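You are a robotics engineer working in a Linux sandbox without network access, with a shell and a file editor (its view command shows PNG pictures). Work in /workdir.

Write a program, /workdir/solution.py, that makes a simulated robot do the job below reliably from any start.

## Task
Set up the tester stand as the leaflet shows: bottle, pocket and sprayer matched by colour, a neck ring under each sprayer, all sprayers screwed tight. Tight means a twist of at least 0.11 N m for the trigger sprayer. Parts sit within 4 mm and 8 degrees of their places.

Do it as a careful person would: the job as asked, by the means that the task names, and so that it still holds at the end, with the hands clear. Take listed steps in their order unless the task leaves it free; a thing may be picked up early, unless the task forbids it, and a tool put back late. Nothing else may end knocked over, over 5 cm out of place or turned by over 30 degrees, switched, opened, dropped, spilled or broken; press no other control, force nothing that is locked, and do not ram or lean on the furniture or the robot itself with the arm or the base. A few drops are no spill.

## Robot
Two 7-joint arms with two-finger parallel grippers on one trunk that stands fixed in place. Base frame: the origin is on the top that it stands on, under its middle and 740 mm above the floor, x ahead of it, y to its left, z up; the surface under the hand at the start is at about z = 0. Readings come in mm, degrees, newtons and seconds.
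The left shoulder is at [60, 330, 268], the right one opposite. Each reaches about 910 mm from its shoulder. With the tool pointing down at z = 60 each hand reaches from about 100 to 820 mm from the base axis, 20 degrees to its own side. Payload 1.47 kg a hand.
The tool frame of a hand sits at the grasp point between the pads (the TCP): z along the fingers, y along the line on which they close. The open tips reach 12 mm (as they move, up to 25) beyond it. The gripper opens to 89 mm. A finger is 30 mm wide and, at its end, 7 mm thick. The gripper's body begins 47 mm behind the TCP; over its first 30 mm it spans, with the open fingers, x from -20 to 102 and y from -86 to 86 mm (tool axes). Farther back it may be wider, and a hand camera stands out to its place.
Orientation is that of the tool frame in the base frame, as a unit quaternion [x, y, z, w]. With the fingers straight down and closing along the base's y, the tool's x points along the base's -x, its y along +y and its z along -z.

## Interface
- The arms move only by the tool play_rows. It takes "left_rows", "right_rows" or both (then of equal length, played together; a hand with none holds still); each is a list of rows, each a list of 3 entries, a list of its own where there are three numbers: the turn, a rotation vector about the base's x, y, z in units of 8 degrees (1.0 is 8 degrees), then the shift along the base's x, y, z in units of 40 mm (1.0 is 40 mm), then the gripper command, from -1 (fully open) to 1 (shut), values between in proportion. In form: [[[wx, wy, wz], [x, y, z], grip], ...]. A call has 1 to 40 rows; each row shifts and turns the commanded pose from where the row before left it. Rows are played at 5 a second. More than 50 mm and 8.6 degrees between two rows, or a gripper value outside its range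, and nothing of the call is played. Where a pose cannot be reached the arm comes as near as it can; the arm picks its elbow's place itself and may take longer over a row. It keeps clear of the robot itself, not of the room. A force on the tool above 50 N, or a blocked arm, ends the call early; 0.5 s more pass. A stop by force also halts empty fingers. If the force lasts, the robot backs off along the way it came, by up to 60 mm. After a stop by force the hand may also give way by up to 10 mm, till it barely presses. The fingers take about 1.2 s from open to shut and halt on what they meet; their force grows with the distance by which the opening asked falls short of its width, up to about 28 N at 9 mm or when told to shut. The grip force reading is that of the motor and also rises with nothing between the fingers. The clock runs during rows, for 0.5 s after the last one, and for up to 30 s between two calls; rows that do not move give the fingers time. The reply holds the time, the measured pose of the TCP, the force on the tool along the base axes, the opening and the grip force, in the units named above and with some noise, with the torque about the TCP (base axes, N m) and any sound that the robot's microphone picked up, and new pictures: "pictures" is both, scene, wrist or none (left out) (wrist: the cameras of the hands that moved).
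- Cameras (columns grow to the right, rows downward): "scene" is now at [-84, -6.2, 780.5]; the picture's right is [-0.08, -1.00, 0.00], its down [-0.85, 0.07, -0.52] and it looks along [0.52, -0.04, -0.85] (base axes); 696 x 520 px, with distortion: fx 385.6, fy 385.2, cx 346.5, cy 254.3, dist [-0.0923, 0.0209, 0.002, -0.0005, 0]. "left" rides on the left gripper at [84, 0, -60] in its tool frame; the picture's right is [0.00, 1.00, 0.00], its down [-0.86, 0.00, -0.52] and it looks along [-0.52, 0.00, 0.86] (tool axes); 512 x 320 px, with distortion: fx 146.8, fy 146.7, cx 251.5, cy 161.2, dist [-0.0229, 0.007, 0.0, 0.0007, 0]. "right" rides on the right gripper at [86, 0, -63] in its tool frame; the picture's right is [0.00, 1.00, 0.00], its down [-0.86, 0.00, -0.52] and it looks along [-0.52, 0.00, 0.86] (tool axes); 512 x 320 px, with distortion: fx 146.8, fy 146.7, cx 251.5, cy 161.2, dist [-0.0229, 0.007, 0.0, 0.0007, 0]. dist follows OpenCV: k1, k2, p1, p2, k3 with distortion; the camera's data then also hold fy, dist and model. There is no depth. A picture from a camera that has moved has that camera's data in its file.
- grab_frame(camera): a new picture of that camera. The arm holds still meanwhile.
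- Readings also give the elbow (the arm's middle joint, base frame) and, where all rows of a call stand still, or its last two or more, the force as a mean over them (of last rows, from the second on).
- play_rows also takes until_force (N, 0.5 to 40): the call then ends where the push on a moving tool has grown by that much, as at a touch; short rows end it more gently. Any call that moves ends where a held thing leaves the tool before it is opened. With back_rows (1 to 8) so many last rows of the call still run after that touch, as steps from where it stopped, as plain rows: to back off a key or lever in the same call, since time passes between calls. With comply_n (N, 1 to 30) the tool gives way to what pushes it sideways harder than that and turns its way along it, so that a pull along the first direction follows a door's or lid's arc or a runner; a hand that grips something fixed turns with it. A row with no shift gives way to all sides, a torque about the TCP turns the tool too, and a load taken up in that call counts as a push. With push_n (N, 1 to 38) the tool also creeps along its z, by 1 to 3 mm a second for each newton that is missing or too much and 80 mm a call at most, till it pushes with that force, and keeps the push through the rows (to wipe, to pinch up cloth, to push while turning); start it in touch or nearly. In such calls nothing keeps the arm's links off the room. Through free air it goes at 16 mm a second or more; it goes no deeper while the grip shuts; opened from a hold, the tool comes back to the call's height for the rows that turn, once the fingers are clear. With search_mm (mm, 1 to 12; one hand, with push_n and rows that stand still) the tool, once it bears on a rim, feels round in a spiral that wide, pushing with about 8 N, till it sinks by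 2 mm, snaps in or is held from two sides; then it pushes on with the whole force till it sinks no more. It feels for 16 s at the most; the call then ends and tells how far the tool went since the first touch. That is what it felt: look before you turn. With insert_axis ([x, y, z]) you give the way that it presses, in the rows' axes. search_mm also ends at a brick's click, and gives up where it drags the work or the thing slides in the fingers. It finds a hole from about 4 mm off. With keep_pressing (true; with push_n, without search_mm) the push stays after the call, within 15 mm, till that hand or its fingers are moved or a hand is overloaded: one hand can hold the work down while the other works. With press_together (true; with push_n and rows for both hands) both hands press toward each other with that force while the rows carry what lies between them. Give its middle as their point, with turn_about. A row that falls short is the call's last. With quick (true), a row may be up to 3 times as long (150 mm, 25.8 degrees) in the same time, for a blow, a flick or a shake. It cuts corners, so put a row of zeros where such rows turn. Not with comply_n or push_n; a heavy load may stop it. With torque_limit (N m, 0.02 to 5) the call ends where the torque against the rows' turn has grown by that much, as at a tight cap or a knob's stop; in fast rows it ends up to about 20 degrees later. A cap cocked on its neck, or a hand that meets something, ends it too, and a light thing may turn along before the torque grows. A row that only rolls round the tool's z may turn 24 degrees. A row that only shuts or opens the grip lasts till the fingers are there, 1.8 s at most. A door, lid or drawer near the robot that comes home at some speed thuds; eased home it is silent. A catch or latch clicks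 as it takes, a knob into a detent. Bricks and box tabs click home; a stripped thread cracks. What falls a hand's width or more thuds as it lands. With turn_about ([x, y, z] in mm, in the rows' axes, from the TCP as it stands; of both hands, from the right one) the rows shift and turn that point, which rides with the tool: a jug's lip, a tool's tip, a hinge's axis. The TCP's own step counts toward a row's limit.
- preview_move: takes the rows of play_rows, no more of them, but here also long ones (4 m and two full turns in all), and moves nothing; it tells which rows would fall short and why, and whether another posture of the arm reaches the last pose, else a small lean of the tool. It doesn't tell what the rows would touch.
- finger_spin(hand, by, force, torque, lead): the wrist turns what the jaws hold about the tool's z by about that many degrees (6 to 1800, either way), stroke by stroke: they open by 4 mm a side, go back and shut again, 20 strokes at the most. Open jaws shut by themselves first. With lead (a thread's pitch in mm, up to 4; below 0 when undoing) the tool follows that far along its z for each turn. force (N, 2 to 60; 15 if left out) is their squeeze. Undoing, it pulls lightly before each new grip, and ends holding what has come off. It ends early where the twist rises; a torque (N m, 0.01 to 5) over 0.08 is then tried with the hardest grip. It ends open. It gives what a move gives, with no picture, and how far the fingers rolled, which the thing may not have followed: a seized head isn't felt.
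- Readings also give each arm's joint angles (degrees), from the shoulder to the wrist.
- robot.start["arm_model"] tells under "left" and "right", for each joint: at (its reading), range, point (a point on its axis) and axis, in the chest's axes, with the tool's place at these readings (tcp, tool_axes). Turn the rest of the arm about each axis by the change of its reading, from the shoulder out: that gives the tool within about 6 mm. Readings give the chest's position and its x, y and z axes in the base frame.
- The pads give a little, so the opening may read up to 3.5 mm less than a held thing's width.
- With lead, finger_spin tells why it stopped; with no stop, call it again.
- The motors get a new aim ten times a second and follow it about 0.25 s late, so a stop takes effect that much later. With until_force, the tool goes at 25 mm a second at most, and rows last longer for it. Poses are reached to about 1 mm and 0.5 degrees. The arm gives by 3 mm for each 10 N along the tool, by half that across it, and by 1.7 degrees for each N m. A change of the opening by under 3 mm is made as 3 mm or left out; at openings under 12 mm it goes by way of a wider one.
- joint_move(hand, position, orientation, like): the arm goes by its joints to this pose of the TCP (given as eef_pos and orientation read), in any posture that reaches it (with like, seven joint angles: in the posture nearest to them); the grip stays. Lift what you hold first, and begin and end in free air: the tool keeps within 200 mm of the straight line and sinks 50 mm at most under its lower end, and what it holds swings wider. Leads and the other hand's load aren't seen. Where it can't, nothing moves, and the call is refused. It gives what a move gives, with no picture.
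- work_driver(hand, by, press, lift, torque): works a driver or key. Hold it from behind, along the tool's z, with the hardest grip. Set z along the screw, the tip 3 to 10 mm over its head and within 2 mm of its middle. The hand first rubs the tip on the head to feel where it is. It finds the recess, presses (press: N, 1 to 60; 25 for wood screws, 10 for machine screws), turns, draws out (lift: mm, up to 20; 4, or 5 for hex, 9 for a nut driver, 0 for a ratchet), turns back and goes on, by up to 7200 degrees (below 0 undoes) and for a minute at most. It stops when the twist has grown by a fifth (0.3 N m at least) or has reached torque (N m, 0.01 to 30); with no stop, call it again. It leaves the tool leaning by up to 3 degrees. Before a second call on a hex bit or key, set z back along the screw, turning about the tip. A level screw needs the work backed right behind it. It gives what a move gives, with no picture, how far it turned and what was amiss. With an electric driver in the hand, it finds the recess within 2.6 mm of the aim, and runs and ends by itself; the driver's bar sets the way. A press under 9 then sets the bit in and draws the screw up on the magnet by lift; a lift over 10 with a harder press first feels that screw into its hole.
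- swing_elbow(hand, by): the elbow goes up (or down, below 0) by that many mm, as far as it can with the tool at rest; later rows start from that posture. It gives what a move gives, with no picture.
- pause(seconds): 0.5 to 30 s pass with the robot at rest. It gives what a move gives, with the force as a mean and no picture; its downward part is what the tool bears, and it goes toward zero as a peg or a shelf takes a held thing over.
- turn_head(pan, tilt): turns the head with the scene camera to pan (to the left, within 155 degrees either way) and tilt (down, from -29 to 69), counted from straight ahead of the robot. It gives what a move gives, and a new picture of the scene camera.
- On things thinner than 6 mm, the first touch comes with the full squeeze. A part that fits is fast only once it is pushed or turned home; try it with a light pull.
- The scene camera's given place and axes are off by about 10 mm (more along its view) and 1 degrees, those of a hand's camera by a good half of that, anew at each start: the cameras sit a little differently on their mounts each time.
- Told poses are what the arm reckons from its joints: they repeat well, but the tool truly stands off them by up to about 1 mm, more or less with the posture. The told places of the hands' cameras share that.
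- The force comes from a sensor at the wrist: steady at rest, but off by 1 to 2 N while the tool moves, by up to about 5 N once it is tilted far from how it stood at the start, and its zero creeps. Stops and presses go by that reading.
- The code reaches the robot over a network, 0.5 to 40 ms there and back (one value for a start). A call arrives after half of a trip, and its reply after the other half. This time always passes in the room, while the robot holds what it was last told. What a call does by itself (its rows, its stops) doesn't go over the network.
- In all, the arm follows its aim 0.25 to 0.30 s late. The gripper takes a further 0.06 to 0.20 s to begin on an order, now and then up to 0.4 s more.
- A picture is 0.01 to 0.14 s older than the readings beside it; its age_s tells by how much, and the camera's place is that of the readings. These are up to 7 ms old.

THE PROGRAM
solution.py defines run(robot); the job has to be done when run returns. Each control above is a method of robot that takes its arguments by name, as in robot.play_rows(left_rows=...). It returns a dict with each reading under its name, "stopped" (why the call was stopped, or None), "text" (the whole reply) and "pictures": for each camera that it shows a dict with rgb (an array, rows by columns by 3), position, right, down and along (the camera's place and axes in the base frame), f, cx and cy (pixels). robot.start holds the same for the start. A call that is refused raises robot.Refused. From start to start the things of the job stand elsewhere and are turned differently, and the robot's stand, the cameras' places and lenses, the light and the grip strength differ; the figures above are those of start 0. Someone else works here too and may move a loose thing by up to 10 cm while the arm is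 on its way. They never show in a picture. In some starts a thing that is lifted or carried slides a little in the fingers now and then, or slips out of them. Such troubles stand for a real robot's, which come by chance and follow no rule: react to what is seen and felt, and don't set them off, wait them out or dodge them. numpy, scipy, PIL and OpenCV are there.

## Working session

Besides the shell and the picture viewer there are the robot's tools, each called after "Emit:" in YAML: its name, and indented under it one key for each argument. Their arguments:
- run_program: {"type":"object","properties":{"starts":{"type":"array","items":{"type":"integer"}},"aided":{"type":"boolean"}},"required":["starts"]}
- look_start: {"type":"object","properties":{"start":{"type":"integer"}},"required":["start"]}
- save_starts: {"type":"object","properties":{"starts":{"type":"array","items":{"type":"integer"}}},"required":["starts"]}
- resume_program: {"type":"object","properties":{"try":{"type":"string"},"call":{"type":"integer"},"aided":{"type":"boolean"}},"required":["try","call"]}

Start 0 reads:
time: 0.0
left_eef_pos: [368.1, 135.2, 363.2]
left_orientation: [0.0, 1.0, 0.0, 0.0]
left_ft_force: [0.0, 0.0, 0.0]
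left_torque: [0.0, 0.0, 0.0]
left_grip_width: 88.8
left_grasp_force: 0.1
left_joint angles: [63.4, -24.2, -24.0, 116.0, -9.6, 86.4, -138.0]
left_elbow: [44.9, 407.9, 555.0]
right_eef_pos: [369.9, -129.0, 372.7]
right_orientation: [0.0, 1.0, 0.0, 0.0]
right_ft_force: [0.0, 0.0, 0.0]
right_torque: [0.0, 0.0, 0.0]
right_grip_width: 88.8
right_grasp_force: 0.1
right_joint angles: [58.2, -22.0, -19.7, 113.5, -7.2, 87.4, -139.8]
right_elbow: [41.1, -394.0, 558.0]
chest position: [-0.1, 0.1, 267.8]
chest axes: [[1.0, -0.0002, 0.0], [0.0002, 1.0, 0.0], [0.0, 0.0, 1.0]]
head pan, tilt: [-4.6, 58.5]
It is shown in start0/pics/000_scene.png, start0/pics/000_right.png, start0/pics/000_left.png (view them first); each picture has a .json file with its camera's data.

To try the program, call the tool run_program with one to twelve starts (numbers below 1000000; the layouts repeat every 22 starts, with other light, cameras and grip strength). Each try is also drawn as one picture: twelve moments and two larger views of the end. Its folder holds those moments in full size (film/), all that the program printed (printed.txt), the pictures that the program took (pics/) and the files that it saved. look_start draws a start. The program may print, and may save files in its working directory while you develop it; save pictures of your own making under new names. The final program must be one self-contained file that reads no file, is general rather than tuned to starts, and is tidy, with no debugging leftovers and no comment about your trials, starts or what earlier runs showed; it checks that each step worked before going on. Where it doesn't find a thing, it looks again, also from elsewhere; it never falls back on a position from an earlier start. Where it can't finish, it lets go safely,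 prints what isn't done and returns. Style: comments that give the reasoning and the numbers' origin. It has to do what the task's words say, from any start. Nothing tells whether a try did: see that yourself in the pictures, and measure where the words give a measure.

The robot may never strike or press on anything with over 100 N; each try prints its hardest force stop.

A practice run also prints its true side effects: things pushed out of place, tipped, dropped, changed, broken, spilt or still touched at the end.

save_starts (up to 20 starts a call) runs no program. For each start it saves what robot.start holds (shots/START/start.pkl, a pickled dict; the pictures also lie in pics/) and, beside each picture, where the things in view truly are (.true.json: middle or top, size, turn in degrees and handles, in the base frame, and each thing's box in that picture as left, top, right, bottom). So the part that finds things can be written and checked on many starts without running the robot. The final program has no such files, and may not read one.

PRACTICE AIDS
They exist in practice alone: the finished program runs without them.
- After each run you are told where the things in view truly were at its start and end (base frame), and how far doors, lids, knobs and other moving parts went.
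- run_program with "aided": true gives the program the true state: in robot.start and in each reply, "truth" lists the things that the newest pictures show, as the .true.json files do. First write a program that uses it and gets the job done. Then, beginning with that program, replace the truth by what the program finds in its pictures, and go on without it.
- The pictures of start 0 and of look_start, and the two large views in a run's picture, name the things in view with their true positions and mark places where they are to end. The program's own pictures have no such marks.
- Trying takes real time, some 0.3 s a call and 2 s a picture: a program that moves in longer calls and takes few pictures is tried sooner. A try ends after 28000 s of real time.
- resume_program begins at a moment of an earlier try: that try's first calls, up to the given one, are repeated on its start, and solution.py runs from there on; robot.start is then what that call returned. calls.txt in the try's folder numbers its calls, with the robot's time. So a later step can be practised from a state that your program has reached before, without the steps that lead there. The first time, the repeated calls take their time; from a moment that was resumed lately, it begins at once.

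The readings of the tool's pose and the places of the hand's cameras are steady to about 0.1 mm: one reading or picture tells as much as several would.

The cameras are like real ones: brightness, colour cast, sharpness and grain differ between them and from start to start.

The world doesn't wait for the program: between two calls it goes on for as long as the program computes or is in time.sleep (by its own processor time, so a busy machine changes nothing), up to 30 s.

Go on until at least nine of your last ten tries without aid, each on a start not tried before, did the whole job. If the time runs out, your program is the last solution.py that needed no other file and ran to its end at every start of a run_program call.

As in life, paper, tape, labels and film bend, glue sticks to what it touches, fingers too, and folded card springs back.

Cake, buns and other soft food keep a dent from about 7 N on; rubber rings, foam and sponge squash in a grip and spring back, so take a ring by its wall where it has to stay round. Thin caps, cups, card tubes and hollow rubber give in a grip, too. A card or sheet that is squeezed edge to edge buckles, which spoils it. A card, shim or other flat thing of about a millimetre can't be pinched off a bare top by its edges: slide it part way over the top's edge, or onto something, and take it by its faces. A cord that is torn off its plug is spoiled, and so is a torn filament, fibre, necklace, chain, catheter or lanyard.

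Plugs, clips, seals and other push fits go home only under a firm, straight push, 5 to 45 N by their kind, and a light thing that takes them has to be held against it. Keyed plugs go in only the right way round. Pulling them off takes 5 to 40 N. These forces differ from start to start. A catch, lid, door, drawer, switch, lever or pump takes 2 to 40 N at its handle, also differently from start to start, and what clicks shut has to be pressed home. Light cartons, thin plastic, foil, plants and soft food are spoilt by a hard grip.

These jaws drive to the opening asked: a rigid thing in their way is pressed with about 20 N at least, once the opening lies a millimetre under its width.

```bash
cd /workdir; ls -laR . | head -50; cat start0/pics/*.json
```

```text
.:
total 16
drwxr-xr-x  4 agent agent 4096 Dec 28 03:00 .
drwxr-xr-x 22 root  root  4096 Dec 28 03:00 ..
drwxr-xr-x  2 agent agent 4096 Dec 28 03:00 pics
drwxr-xr-x  3 agent agent 4096 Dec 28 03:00 start0

./pics:
total 8
drwxr-xr-x 2 agent agent 4096 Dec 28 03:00 .
drwxr-xr-x 4 agent agent 4096 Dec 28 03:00 ..

./start0:
total 12
drwxr-xr-x 3 agent agent 4096 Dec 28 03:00 .
drwxr-xr-x 4 agent agent 4096 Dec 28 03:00 ..
drwxr-xr-x 2 agent agent 4096 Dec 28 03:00 pics

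./start0/pics:
total 932
drwxr-xr-x 2 agent agent   4096 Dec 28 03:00 .
drwxr-xr-x 3 agent agent   4096 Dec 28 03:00 ..
-rw-r--r-- 1 agent agent    264 Jan  1  1970 000_left.json
-rw-r--r-- 1 agent agent 228803 Jan  1  1970 000_left.png
-rw-r--r-- 1 agent agent    267 Jan  1  1970 000_right.json
-rw-r--r-- 1 agent agent 235489 Jan  1  1970 000_right.png
-rw-r--r-- 1 agent agent    272 Jan  1  1970 000_scene.json
-rw-r--r-- 1 agent agent 466809 Jan  1  1970 000_scene.png
{"position": [284.0, 134.8, 422.3], "right": [-0.0015, 1.0, 0.0008], "down": [0.8554, 0.0008, 0.518], "along": [0.518, 0.0015, -0.8554], "f": 146.8, "cx": 251.5, "cy": 161.2, "fy": 146.7, "dist": [-0.0229, 0.007, 0.0, 0.0007, 0], "model": "radial", "age_s": 0.023}{"position": [284.0, -129.0, 435.8], "right": [0.0001, 1.0, 0.0018], "down": [0.8557, -0.0011, 0.5176], "along": [0.5176, 0.0015, -0.8557], "f": 146.8, "cx": 251.5, "cy": 161.2, "fy": 146.7, "dist": [-0.0229, 0.007, 0.0, 0.0007, 0], "model": "radial", "age_s": 0.046}{"position": [-84.0, -6.2, 780.5], "right": [-0.0812, -0.9967, 0.0], "down": [-0.8497, 0.0693, -0.5227], "along": [0.521, -0.0425, -0.8525], "f": 385.6, "cx": 346.5, "cy": 254.3, "fy": 385.2, "dist": [-0.0923, 0.0209, 0.002, -0.0005, 0], "model": "radial", "age_s": 0.043}
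```

View /workdir/start0/pics/000_scene.png

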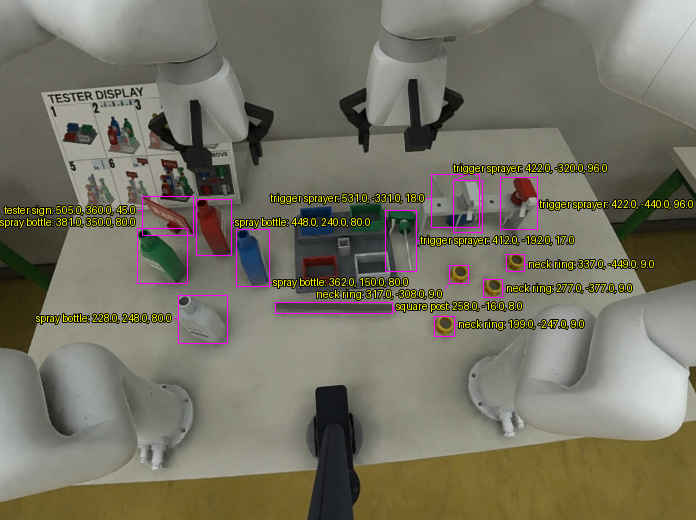

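View /workdir/start0/pics/000_right.png

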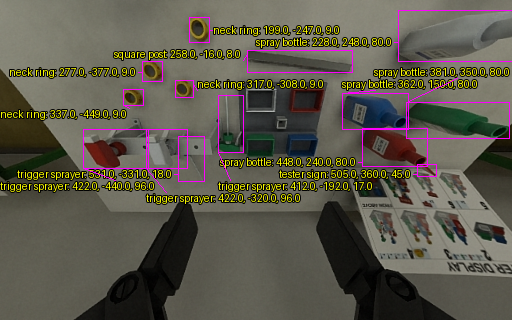

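View /workdir/start0/pics/000_left.png

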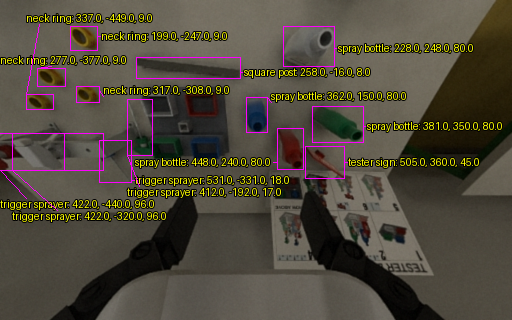

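Emit:
save_starts:
  starts: [0,1,2,3,4,5,6,7,8,9,10,11,12,13,14,15,16,17,18,19]

```text
shots/0: start.pkl, pics/000_scene.true.json, pics/000_right.true.json, pics/000_left.true.json
shots/1: start.pkl, pics/000_scene.true.json, pics/000_right.true.json, pics/000_left.true.json
shots/2: start.pkl, pics/000_scene.true.json, pics/000_right.true.json, pics/000_left.true.json
shots/3: start.pkl, pics/000_scene.true.json, pics/000_right.true.json, pics/000_left.true.json
shots/4: start.pkl, pics/000_scene.true.json, pics/000_right.true.json, pics/000_left.true.json
shots/5: start.pkl, pics/000_scene.true.json, pics/000_right.true.json, pics/000_left.true.json
shots/6: start.pkl, pics/000_scene.true.json, pics/000_right.true.json, pics/000_left.true.json
shots/7: start.pkl, pics/000_scene.true.json, pics/000_right.true.json, pics/000_left.true.json
shots/8: start.pkl, pics/000_scene.true.json, pics/000_right.true.json, pics/000_left.true.json
shots/9: start.pkl, pics/000_scene.true.json, pics/000_right.true.json, pics/000_left.true.json
shots/10: start.pkl, pics/000_scene.true.json, pics/000_right.true.json, pics/000_left.true.json
shots/11: start.pkl, pics/000_scene.true.json, pics/000_right.true.json, pics/000_left.true.json
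shots/12: start.pkl, pics/000_scene.true.json, pics/000_right.true.json, pics/000_left.true.json
shots/13: start.pkl, pics/000_scene.true.json, pics/000_right.true.json, pics/000_left.true.json
shots/14: start.pkl, pics/000_scene.true.json, pics/000_right.true.json, pics/000_left.true.json
shots/15: start.pkl, pics/000_scene.true.json, pics/000_right.true.json, pics/000_left.true.json
shots/16: start.pkl, pics/000_scene.true.json, pics/000_right.true.json, pics/000_left.true.json
shots/17: start.pkl, pics/000_scene.true.json, pics/000_right.true.json, pics/000_left.true.json
shots/18: start.pkl, pics/000_scene.true.json, pics/000_right.true.json, pics/000_left.true.json
shots/19: start.pkl, pics/000_scene.true.json, pics/000_right.true.json, pics/000_left.true.json
```

```bash
cd /workdir; nproc; free -g; python3 -c "import numpy, scipy, cv2, PIL; print(numpy.__version__, scipy.__version__, cv2.__version__, PIL.__version__)"; python3 --version; pip list 2>/dev/null
```

```text
2
               total        used        free      shared  buff/cache   available
Mem:               3           0           3           0           0           3
Swap:              0           0           0
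2.3.5 1.16.1 4.12.0 12.3.0
Python 3.13.15
```

```bash
cd /workdir; ls shots/0 shots/0/pics; cat shots/0/pics/000_scene.true.json; echo; python3 -c "
import pickle
d=pickle.load(open('shots/0/start.pkl','rb'))
for k,v in d.items():
    if k=='pictures':
        for c,p in v.items():
            print(c,{kk:(vv.shape if hasattr(vv,'shape') else vv) for kk,vv in p.items()})
    else: print(k,repr(v))
"
```

```text
shots/0:
pics
start.pkl

shots/0/pics:
000_left.json
000_left.png
000_left.true.json
000_right.json
000_right.png
000_right.true.json
000_scene.json
000_scene.png
000_scene.true.json
{"time_s": 0.0, "things": [{"name": "spray bottle", "centre": [362.0, 150.0, 80.0], "size": [64.0, 44.0, 160.0], "yaw": 9.0, "tilt": 0, "foot_top_z": [0.0, 160.0], "box": [236, 229, 269, 286]}, {"name": "neck ring", "centre": [199.0, -247.0, 9.0], "size": [41.0, 39.0, 18.0], "yaw": -180.0, "tilt": 0, "foot_top_z": [0.0, 18.0], "box": [434, 316, 454, 336]}, {"name": "spray bottle", "centre": [381.0, 350.0, 80.0], "size": [64.0, 44.0, 160.0], "yaw": -119.0, "tilt": 0, "foot_top_z": [0.0, 160.0], "box": [137, 228, 187, 283]}, {"name": "neck ring", "centre": [317.0, -308.0, 9.0], "size": [41.0, 39.0, 18.0], "yaw": -59.0, "tilt": 0, "foot_top_z": [0.0, 18.0], "box": [449, 265, 468, 283]}, {"name": "spray bottle", "centre": [448.0, 240.0, 80.0], "size": [64.0, 44.0, 160.0], "yaw": -176.0, "tilt": 0, "foot_top_z": [0.0, 160.0], "box": [196, 199, 231, 255]}, {"name": "neck ring", "centre": [277.0, -377.0, 9.0], "size": [41.0, 39.0, 18.0], "yaw": -93.0, "tilt": 0, "foot_top_z": [0.0, 18.0], "box": [483, 279, 502, 297]}, {"name": "spray bottle", "centre": [228.0, 248.0, 80.0], "size": [64.0, 44.0, 160.0], "yaw": -109.0, "tilt": 0, "foot_top_z": [0.0, 160.0], "box": [178, 295, 227, 343]}, {"name":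 "neck ring", "centre": [337.0, -449.0, 9.0], "size": [41.0, 39.0, 18.0], "yaw": 16.0, "tilt": 0, "foot_top_z": [0.0, 18.0], "box": [506, 254, 524, 271]}, {"name": "square post", "centre": [258.0, -16.0, 8.0], "size": [16.0, 16.0, 250.0], "yaw": -104.0, "tilt": 90, "foot_top_z": [0.0, 16.0], "box": [275, 302, 392, 313]}, {"name": "tester sign", "centre": [505.0, 360.0, 45.0], "size": [130.0, 25.0, 89.0], "yaw": -123.0, "tilt": 0, "foot_top_z": [0.0, 89.0], "box": [142, 196, 193, 235]}, {"name": "trigger sprayer", "centre": [531.0, -331.0, 18.0], "size": [31.0, 78.0, 163.0], "yaw": -164.0, "tilt": 94, "foot_top_z": [-2.0, 39.0], "box": [431, 174, 479, 227]}, {"name": "trigger sprayer", "centre": [412.0, -192.0, 17.0], "size": [31.0, 78.0, 163.0], "yaw": 88.0, "tilt": 90, "foot_top_z": [1.0, 33.0], "box": [385, 210, 416, 271]}, {"name": "trigger sprayer", "centre": [422.0, -440.0, 96.0], "size": [31.0, 78.0, 163.0], "yaw": -90.0, "tilt": 0, "foot_top_z": [14.0, 177.0], "box": [500, 177, 537, 229]}, {"name": "trigger sprayer", "centre": [422.0, -320.0, 96.0], "size": [31.0, 78.0, 163.0], "yaw": -90.0, "tilt": 0, "foot_top_z": [14.0, 177.0], "box": [453, 180, 482, 232]}]}
stopped None
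text 'time: 0.0\nleft_eef_pos: [368.1, 135.2, 363.2]\nleft_orientation: [0.0, 1.0, 0.0, 0.0]\nleft_ft_force: [0.0, 0.0, 0.0]\nleft_torque: [0.0, 0.0, 0.0]\nleft_grip_width: 88.8\nleft_grasp_force: 0.1\nleft_joint angles: [63.4, -24.2, -24.0, 116.0, -9.6, 86.4, -138.0]\nleft_elbow: [44.9, 407.9, 555.0]\nright_eef_pos: [369.9, -129.0, 372.7]\nright_orientation: [0.0, 1.0, 0.0, 0.0]\nright_ft_force: [0.0, 0.0, 0.0]\nright_torque: [0.0, 0.0, 0.0]\nright_grip_width: 88.8\nright_grasp_force: 0.1\nright_joint angles: [58.2, -22.0, -19.7, 113.5, -7.2, 87.4, -139.8]\nright_elbow: [41.1, -394.0, 558.0]\nchest position: [-0.1, 0.1, 267.8]\nchest axes: [[1.0, -0.0002, 0.0], [0.0002, 1.0, 0.0], [0.0, 0.0, 1.0]]\nhead pan, tilt: [-4.6, 58.5]'
time 0.0
left_eef_pos [368.1, 135.2, 363.2]
left_orientation [0.0, 1.0, 0.0, 0.0]
left_ft_force [0.0, 0.0, 0.0]
left_torque [0.0, 0.0, 0.0]
left_grip_width 88.8
left_grasp_force 0.1
left_joint angles [63.4, -24.2, -24.0, 116.0, -9.6, 86.4, -138.0]
left_elbow [44.9, 407.9, 555.0]
right_eef_pos [369.9, -129.0, 372.7]
right_orientation [0.0, 1.0, 0.0, 0.0]
right_ft_force [0.0, 0.0, 0.0]
right_torque [0.0, 0.0, 0.0]
right_grip_width 88.8
right_grasp_force 0.1
right_joint angles [58.2, -22.0, -19.7, 113.5, -7.2, 87.4, -139.8]
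right_elbow [41.1, -394.0, 558.0]
chest position [-0.1, 0.1, 267.8]
chest axes [[1.0, -0.0002, 0.0], [0.0002, 1.0, 0.0], [0.0, 0.0, 1.0]]
head pan, tilt [-4.6, 58.5]
scene {'position': (3,), 'right': (3,), 'down': (3,), 'along': (3,), 'f': 385.6, 'cx': 346.5, 'cy': 254.3, 'fy': 385.2, 'dist': (5,), 'model': 'radial', 'age_s': 0.043, 'rgb': (520, 696, 3)}
right {'position': (3,), 'right': (3,), 'down': (3,), 'along': (3,), 'f': 146.8, 'cx': 251.5, 'cy': 161.2, 'fy': 146.7, 'dist': (5,), 'model': 'radial', 'age_s': 0.046, 'rgb': (320, 512, 3)}
left {'position': (3,), 'right': (3,), 'down': (3,), 'along': (3,), 'f': 146.8, 'cx': 251.5, 'cy': 161.2, 'fy': 146.7, 'dist': (5,), 'model': 'radial', 'age_s': 0.023, 'rgb': (320, 512, 3)}
arm_model {'left': {'at': [63.39, -24.21, -24.0, 115.96, -9.62, 86.4, -138.04], 'range': [[-175.0, 175.0], [-116.0, 118.0], [-175.0, 175.0], [-3.0, 181.0], [-175.0, 175.0], [-95.0, 178.0], [-175.0, 175.0]], 'point': [[60.0, 330.0, 0.0], [60.0, 330.0, 0.0], [6.2, 437.4, 267.3], [44.9, 407.9, 286.9], [311.5, 186.0, 341.8], [311.5, 186.0, 341.8], [368.1, 135.2, 244.9]], 'axis': [[0.0, 0.0, -1.0], [0.8941, 0.4478, 0.0], [0.1836, -0.3666, -0.9121], [0.6507, 0.7408, -0.1668], [-0.7428, 0.6666, 0.0624], [0.6679, 0.7443, 0.0], [-0.0003, 0.0003, 1.0]], 'slides': [False, False, False, False, False, False, False], 'tcp': [368.1, 135.2, 95.1], 'tool_axes': [[-1.0, -0.0011, -0.0003], [-0.0011, 1.0, -0.0003], [0.0003, -0.0003, -1.0]]}, 'right': {'at': [58.19, -22.01, -19.69, 113.46, -7.24, 87.37, -139.8], 'range': [[-175.0, 175.0], [-116.0, 118.0], [-175.0, 175.0], [-3.0, 181.0], [-175.0, 175.0], [-95.0, 178.0], [-175.0, 175.0]], 'point': [[60.0, -330.0, 0.0], [60.0, -330.0, 0.0], [2.1, -423.3, 271.7], [41.3, -393.7, 290.2], [311.7, -178.2, 351.5], [311.7, -178.2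, 351.5], [369.8, -129.1, 254.5]], 'axis': [[0.0, 0.0, 1.0], [-0.8498, 0.5271, 0.0], [-0.1975, -0.3185, 0.9271], [-0.6356, 0.7617, 0.1263], [0.7633, 0.6444, -0.0453], [-0.6451, 0.7641, 0.0003], [0.0003, 0.0007, -1.0]], 'slides': [False, False, False, False, False, False, False], 'tcp': [369.9, -129.0, 104.7], 'tool_axes': [[-1.0, 0.0004, -0.0003], [0.0004, 1.0, 0.0007], [0.0003, 0.0007, -1.0]]}}
```

Emit:
save_starts:
  starts: [20,21]

```text
shots/20: start.pkl, pics/000_scene.true.json, pics/000_right.true.json, pics/000_left.true.json
shots/21: start.pkl, pics/000_scene.true.json, pics/000_right.true.json, pics/000_left.true.json
```

```bash
cd /workdir; mkdir -p dev v; python3 -c "
import pickle, cv2, numpy as np
ims=[]
for s in range(22):
    d=pickle.load(open(f'shots/{s}/start.pkl','rb'))
    im=d['pictures']['scene']['rgb'][:,:,::-1].copy()
    cv2.putText(im,str(s),(10,30),0,1,(0,0,255),2)
    ims.append(im[60:400])
for k in range(0,22,6):
    g=ims[k:k+6]
    while len(g)<6: g.append(np.zeros_like(ims[0]))
    cv2.imwrite(f'v/grid{k}.png',np.vstack([np.hstack(g[i:i+2]) for i in range(0,6,2)]))
d=pickle.load(open(f'shots/0/start.pkl','rb'))
im=d['pictures']['scene']['rgb'][:,:,::-1]
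cv2.imwrite('v/a.png',cv2.resize(im[80:360,30:560],None,fx=3,fy=3,interpolation=cv2.INTER_CUBIC))
"
```

```text
(no output)
```

View /workdir/v/a.png

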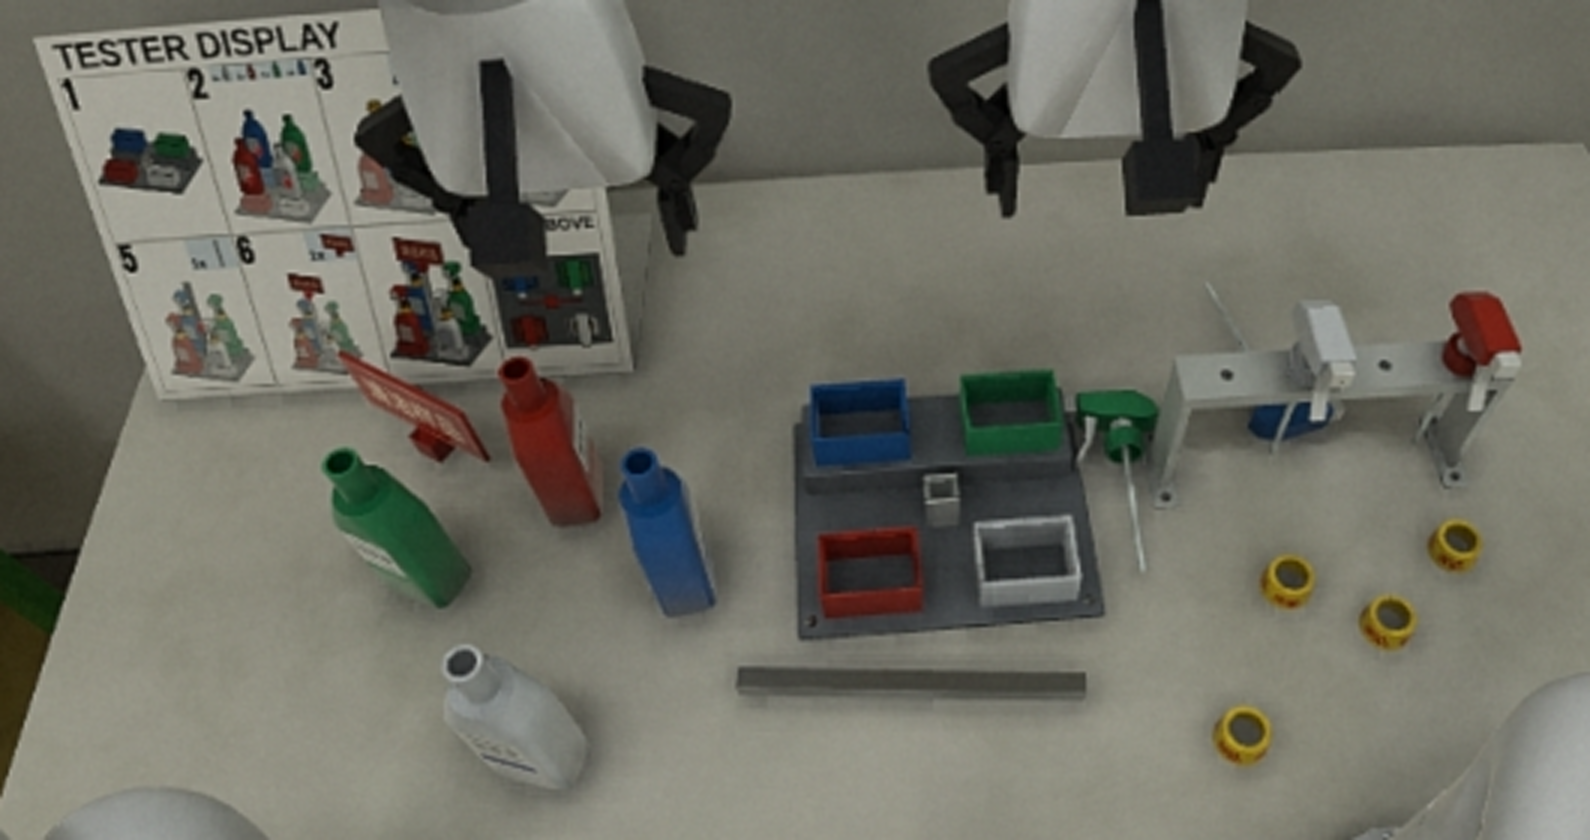

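View /workdir/v/grid0.png

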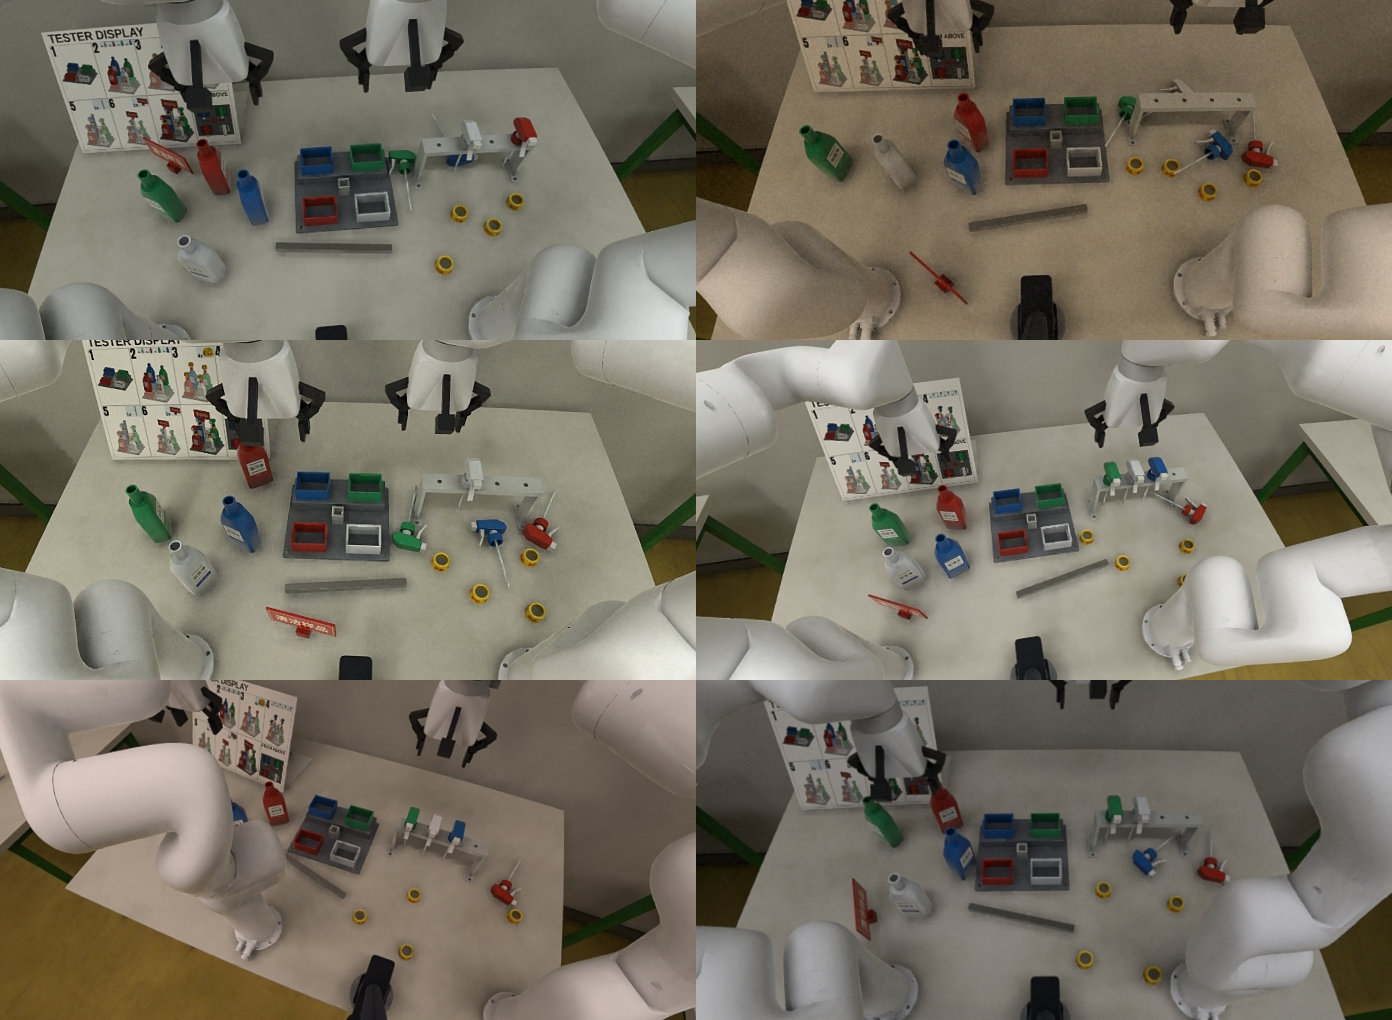

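View /workdir/v/grid6.png

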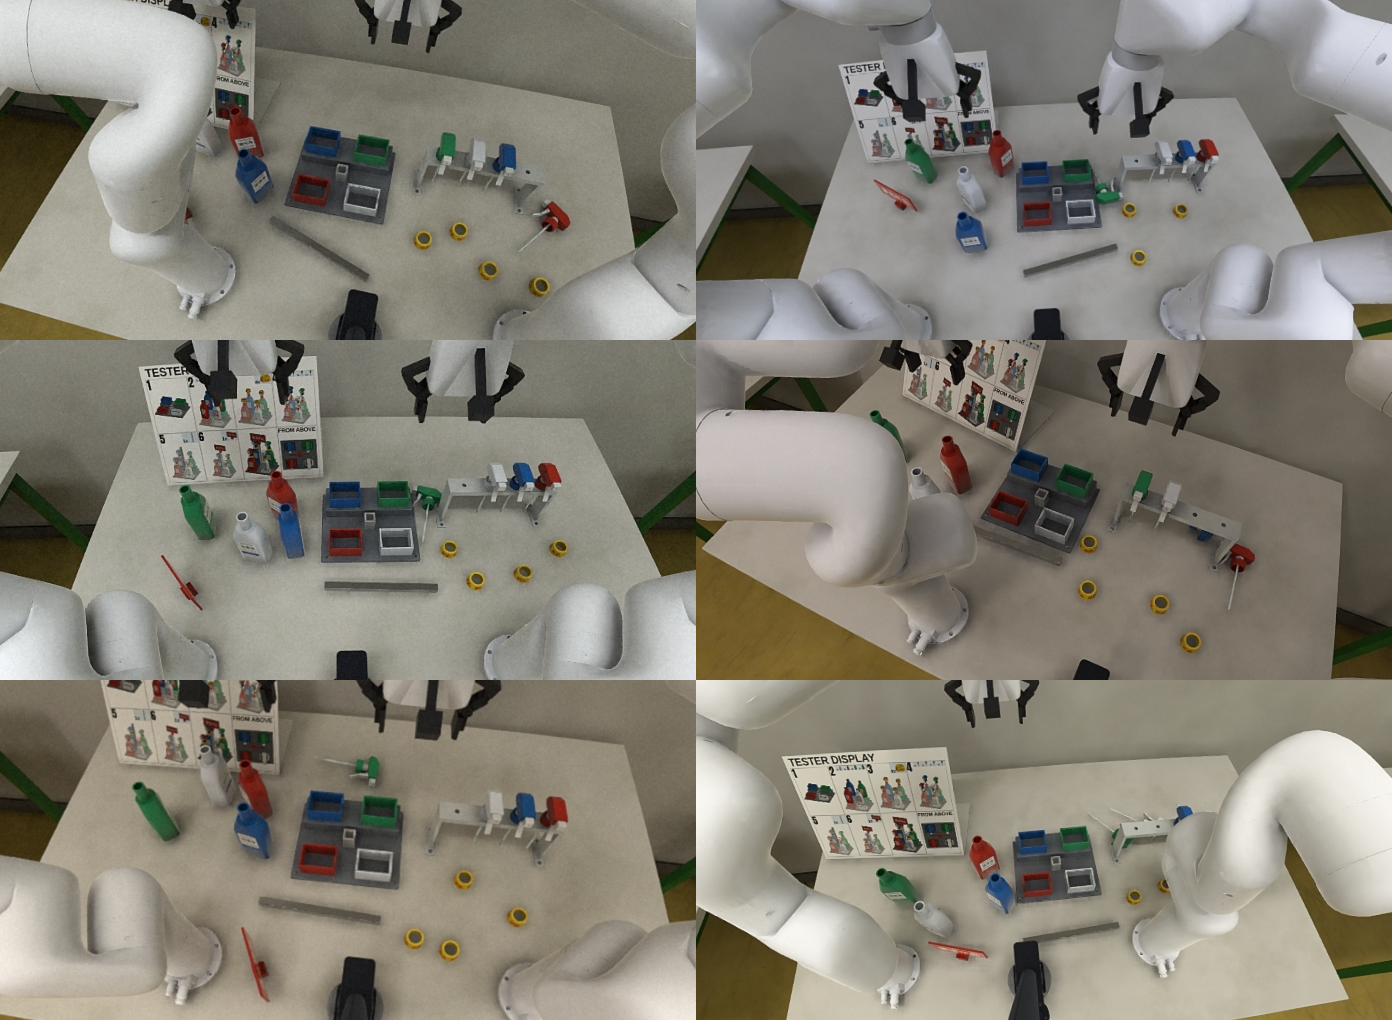

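View /workdir/v/grid12.png

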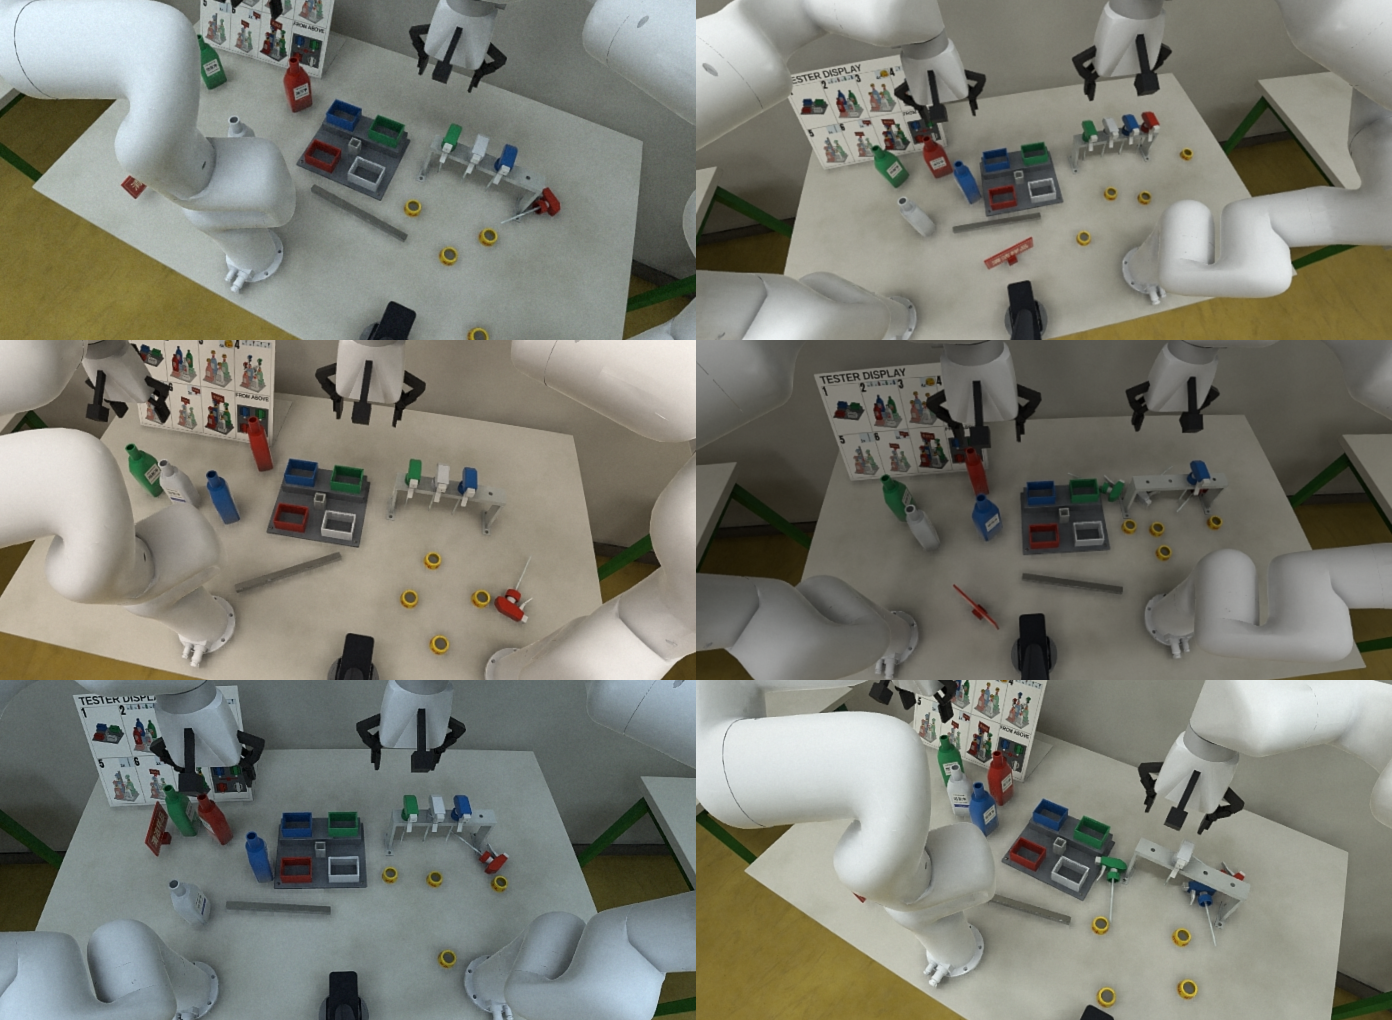

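View /workdir/v/grid18.png

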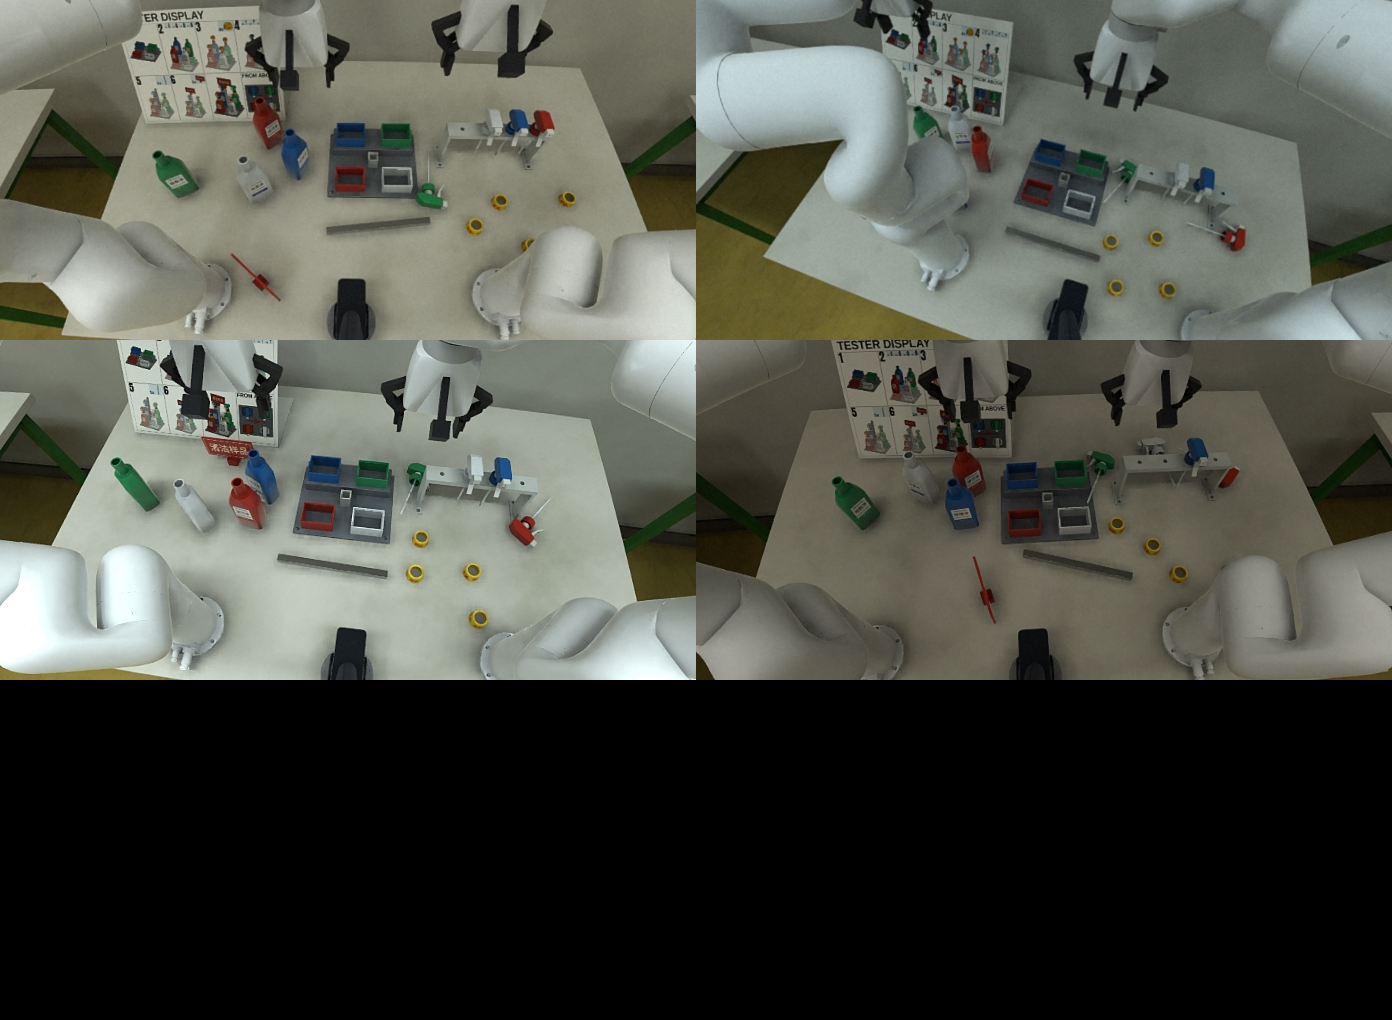

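Emit:
look_start:
  start: 2

```text
time: 0.0
left_eef_pos: [364.0, 143.7, 322.8]
left_orientation: [0.001, 1.0, 0.0, 0.001]
left_ft_force: [0.0, 0.0, 0.0]
left_torque: [0.0, 0.0, 0.0]
left_grip_width: 88.8
left_grasp_force: 0.1
left_joint angles: [63.7, -27.0, -25.4, 124.4, -11.5, 80.5, -137.4]
left_elbow: [39.9, 421.9, 551.0]
right_eef_pos: [447.4, -118.7, 270.7]
right_orientation: [0.001, 1.0, 0.0, 0.0]
right_ft_force: [0.0, 0.0, 0.0]
right_torque: [0.0, 0.0, 0.0]
right_grip_width: 88.8
right_grasp_force: 0.0
right_joint angles: [36.8, -6.9, -7.8, 117.4, -1.0, 69.4, -150.5]
right_elbow: [78.0, -326.3, 565.0]
chest position: [0.1, 0.2, 268.1]
chest axes: [[1.0, 0.0, 0.0], [0.0, 1.0, 0.0], [0.0, 0.0, 1.0]]
head pan, tilt: [2.1, 59.5]
pictures: runs/003_start2/pics/000_scene.png, runs/003_start2/pics/000_right.png, runs/003_start2/pics/000_left.png
```

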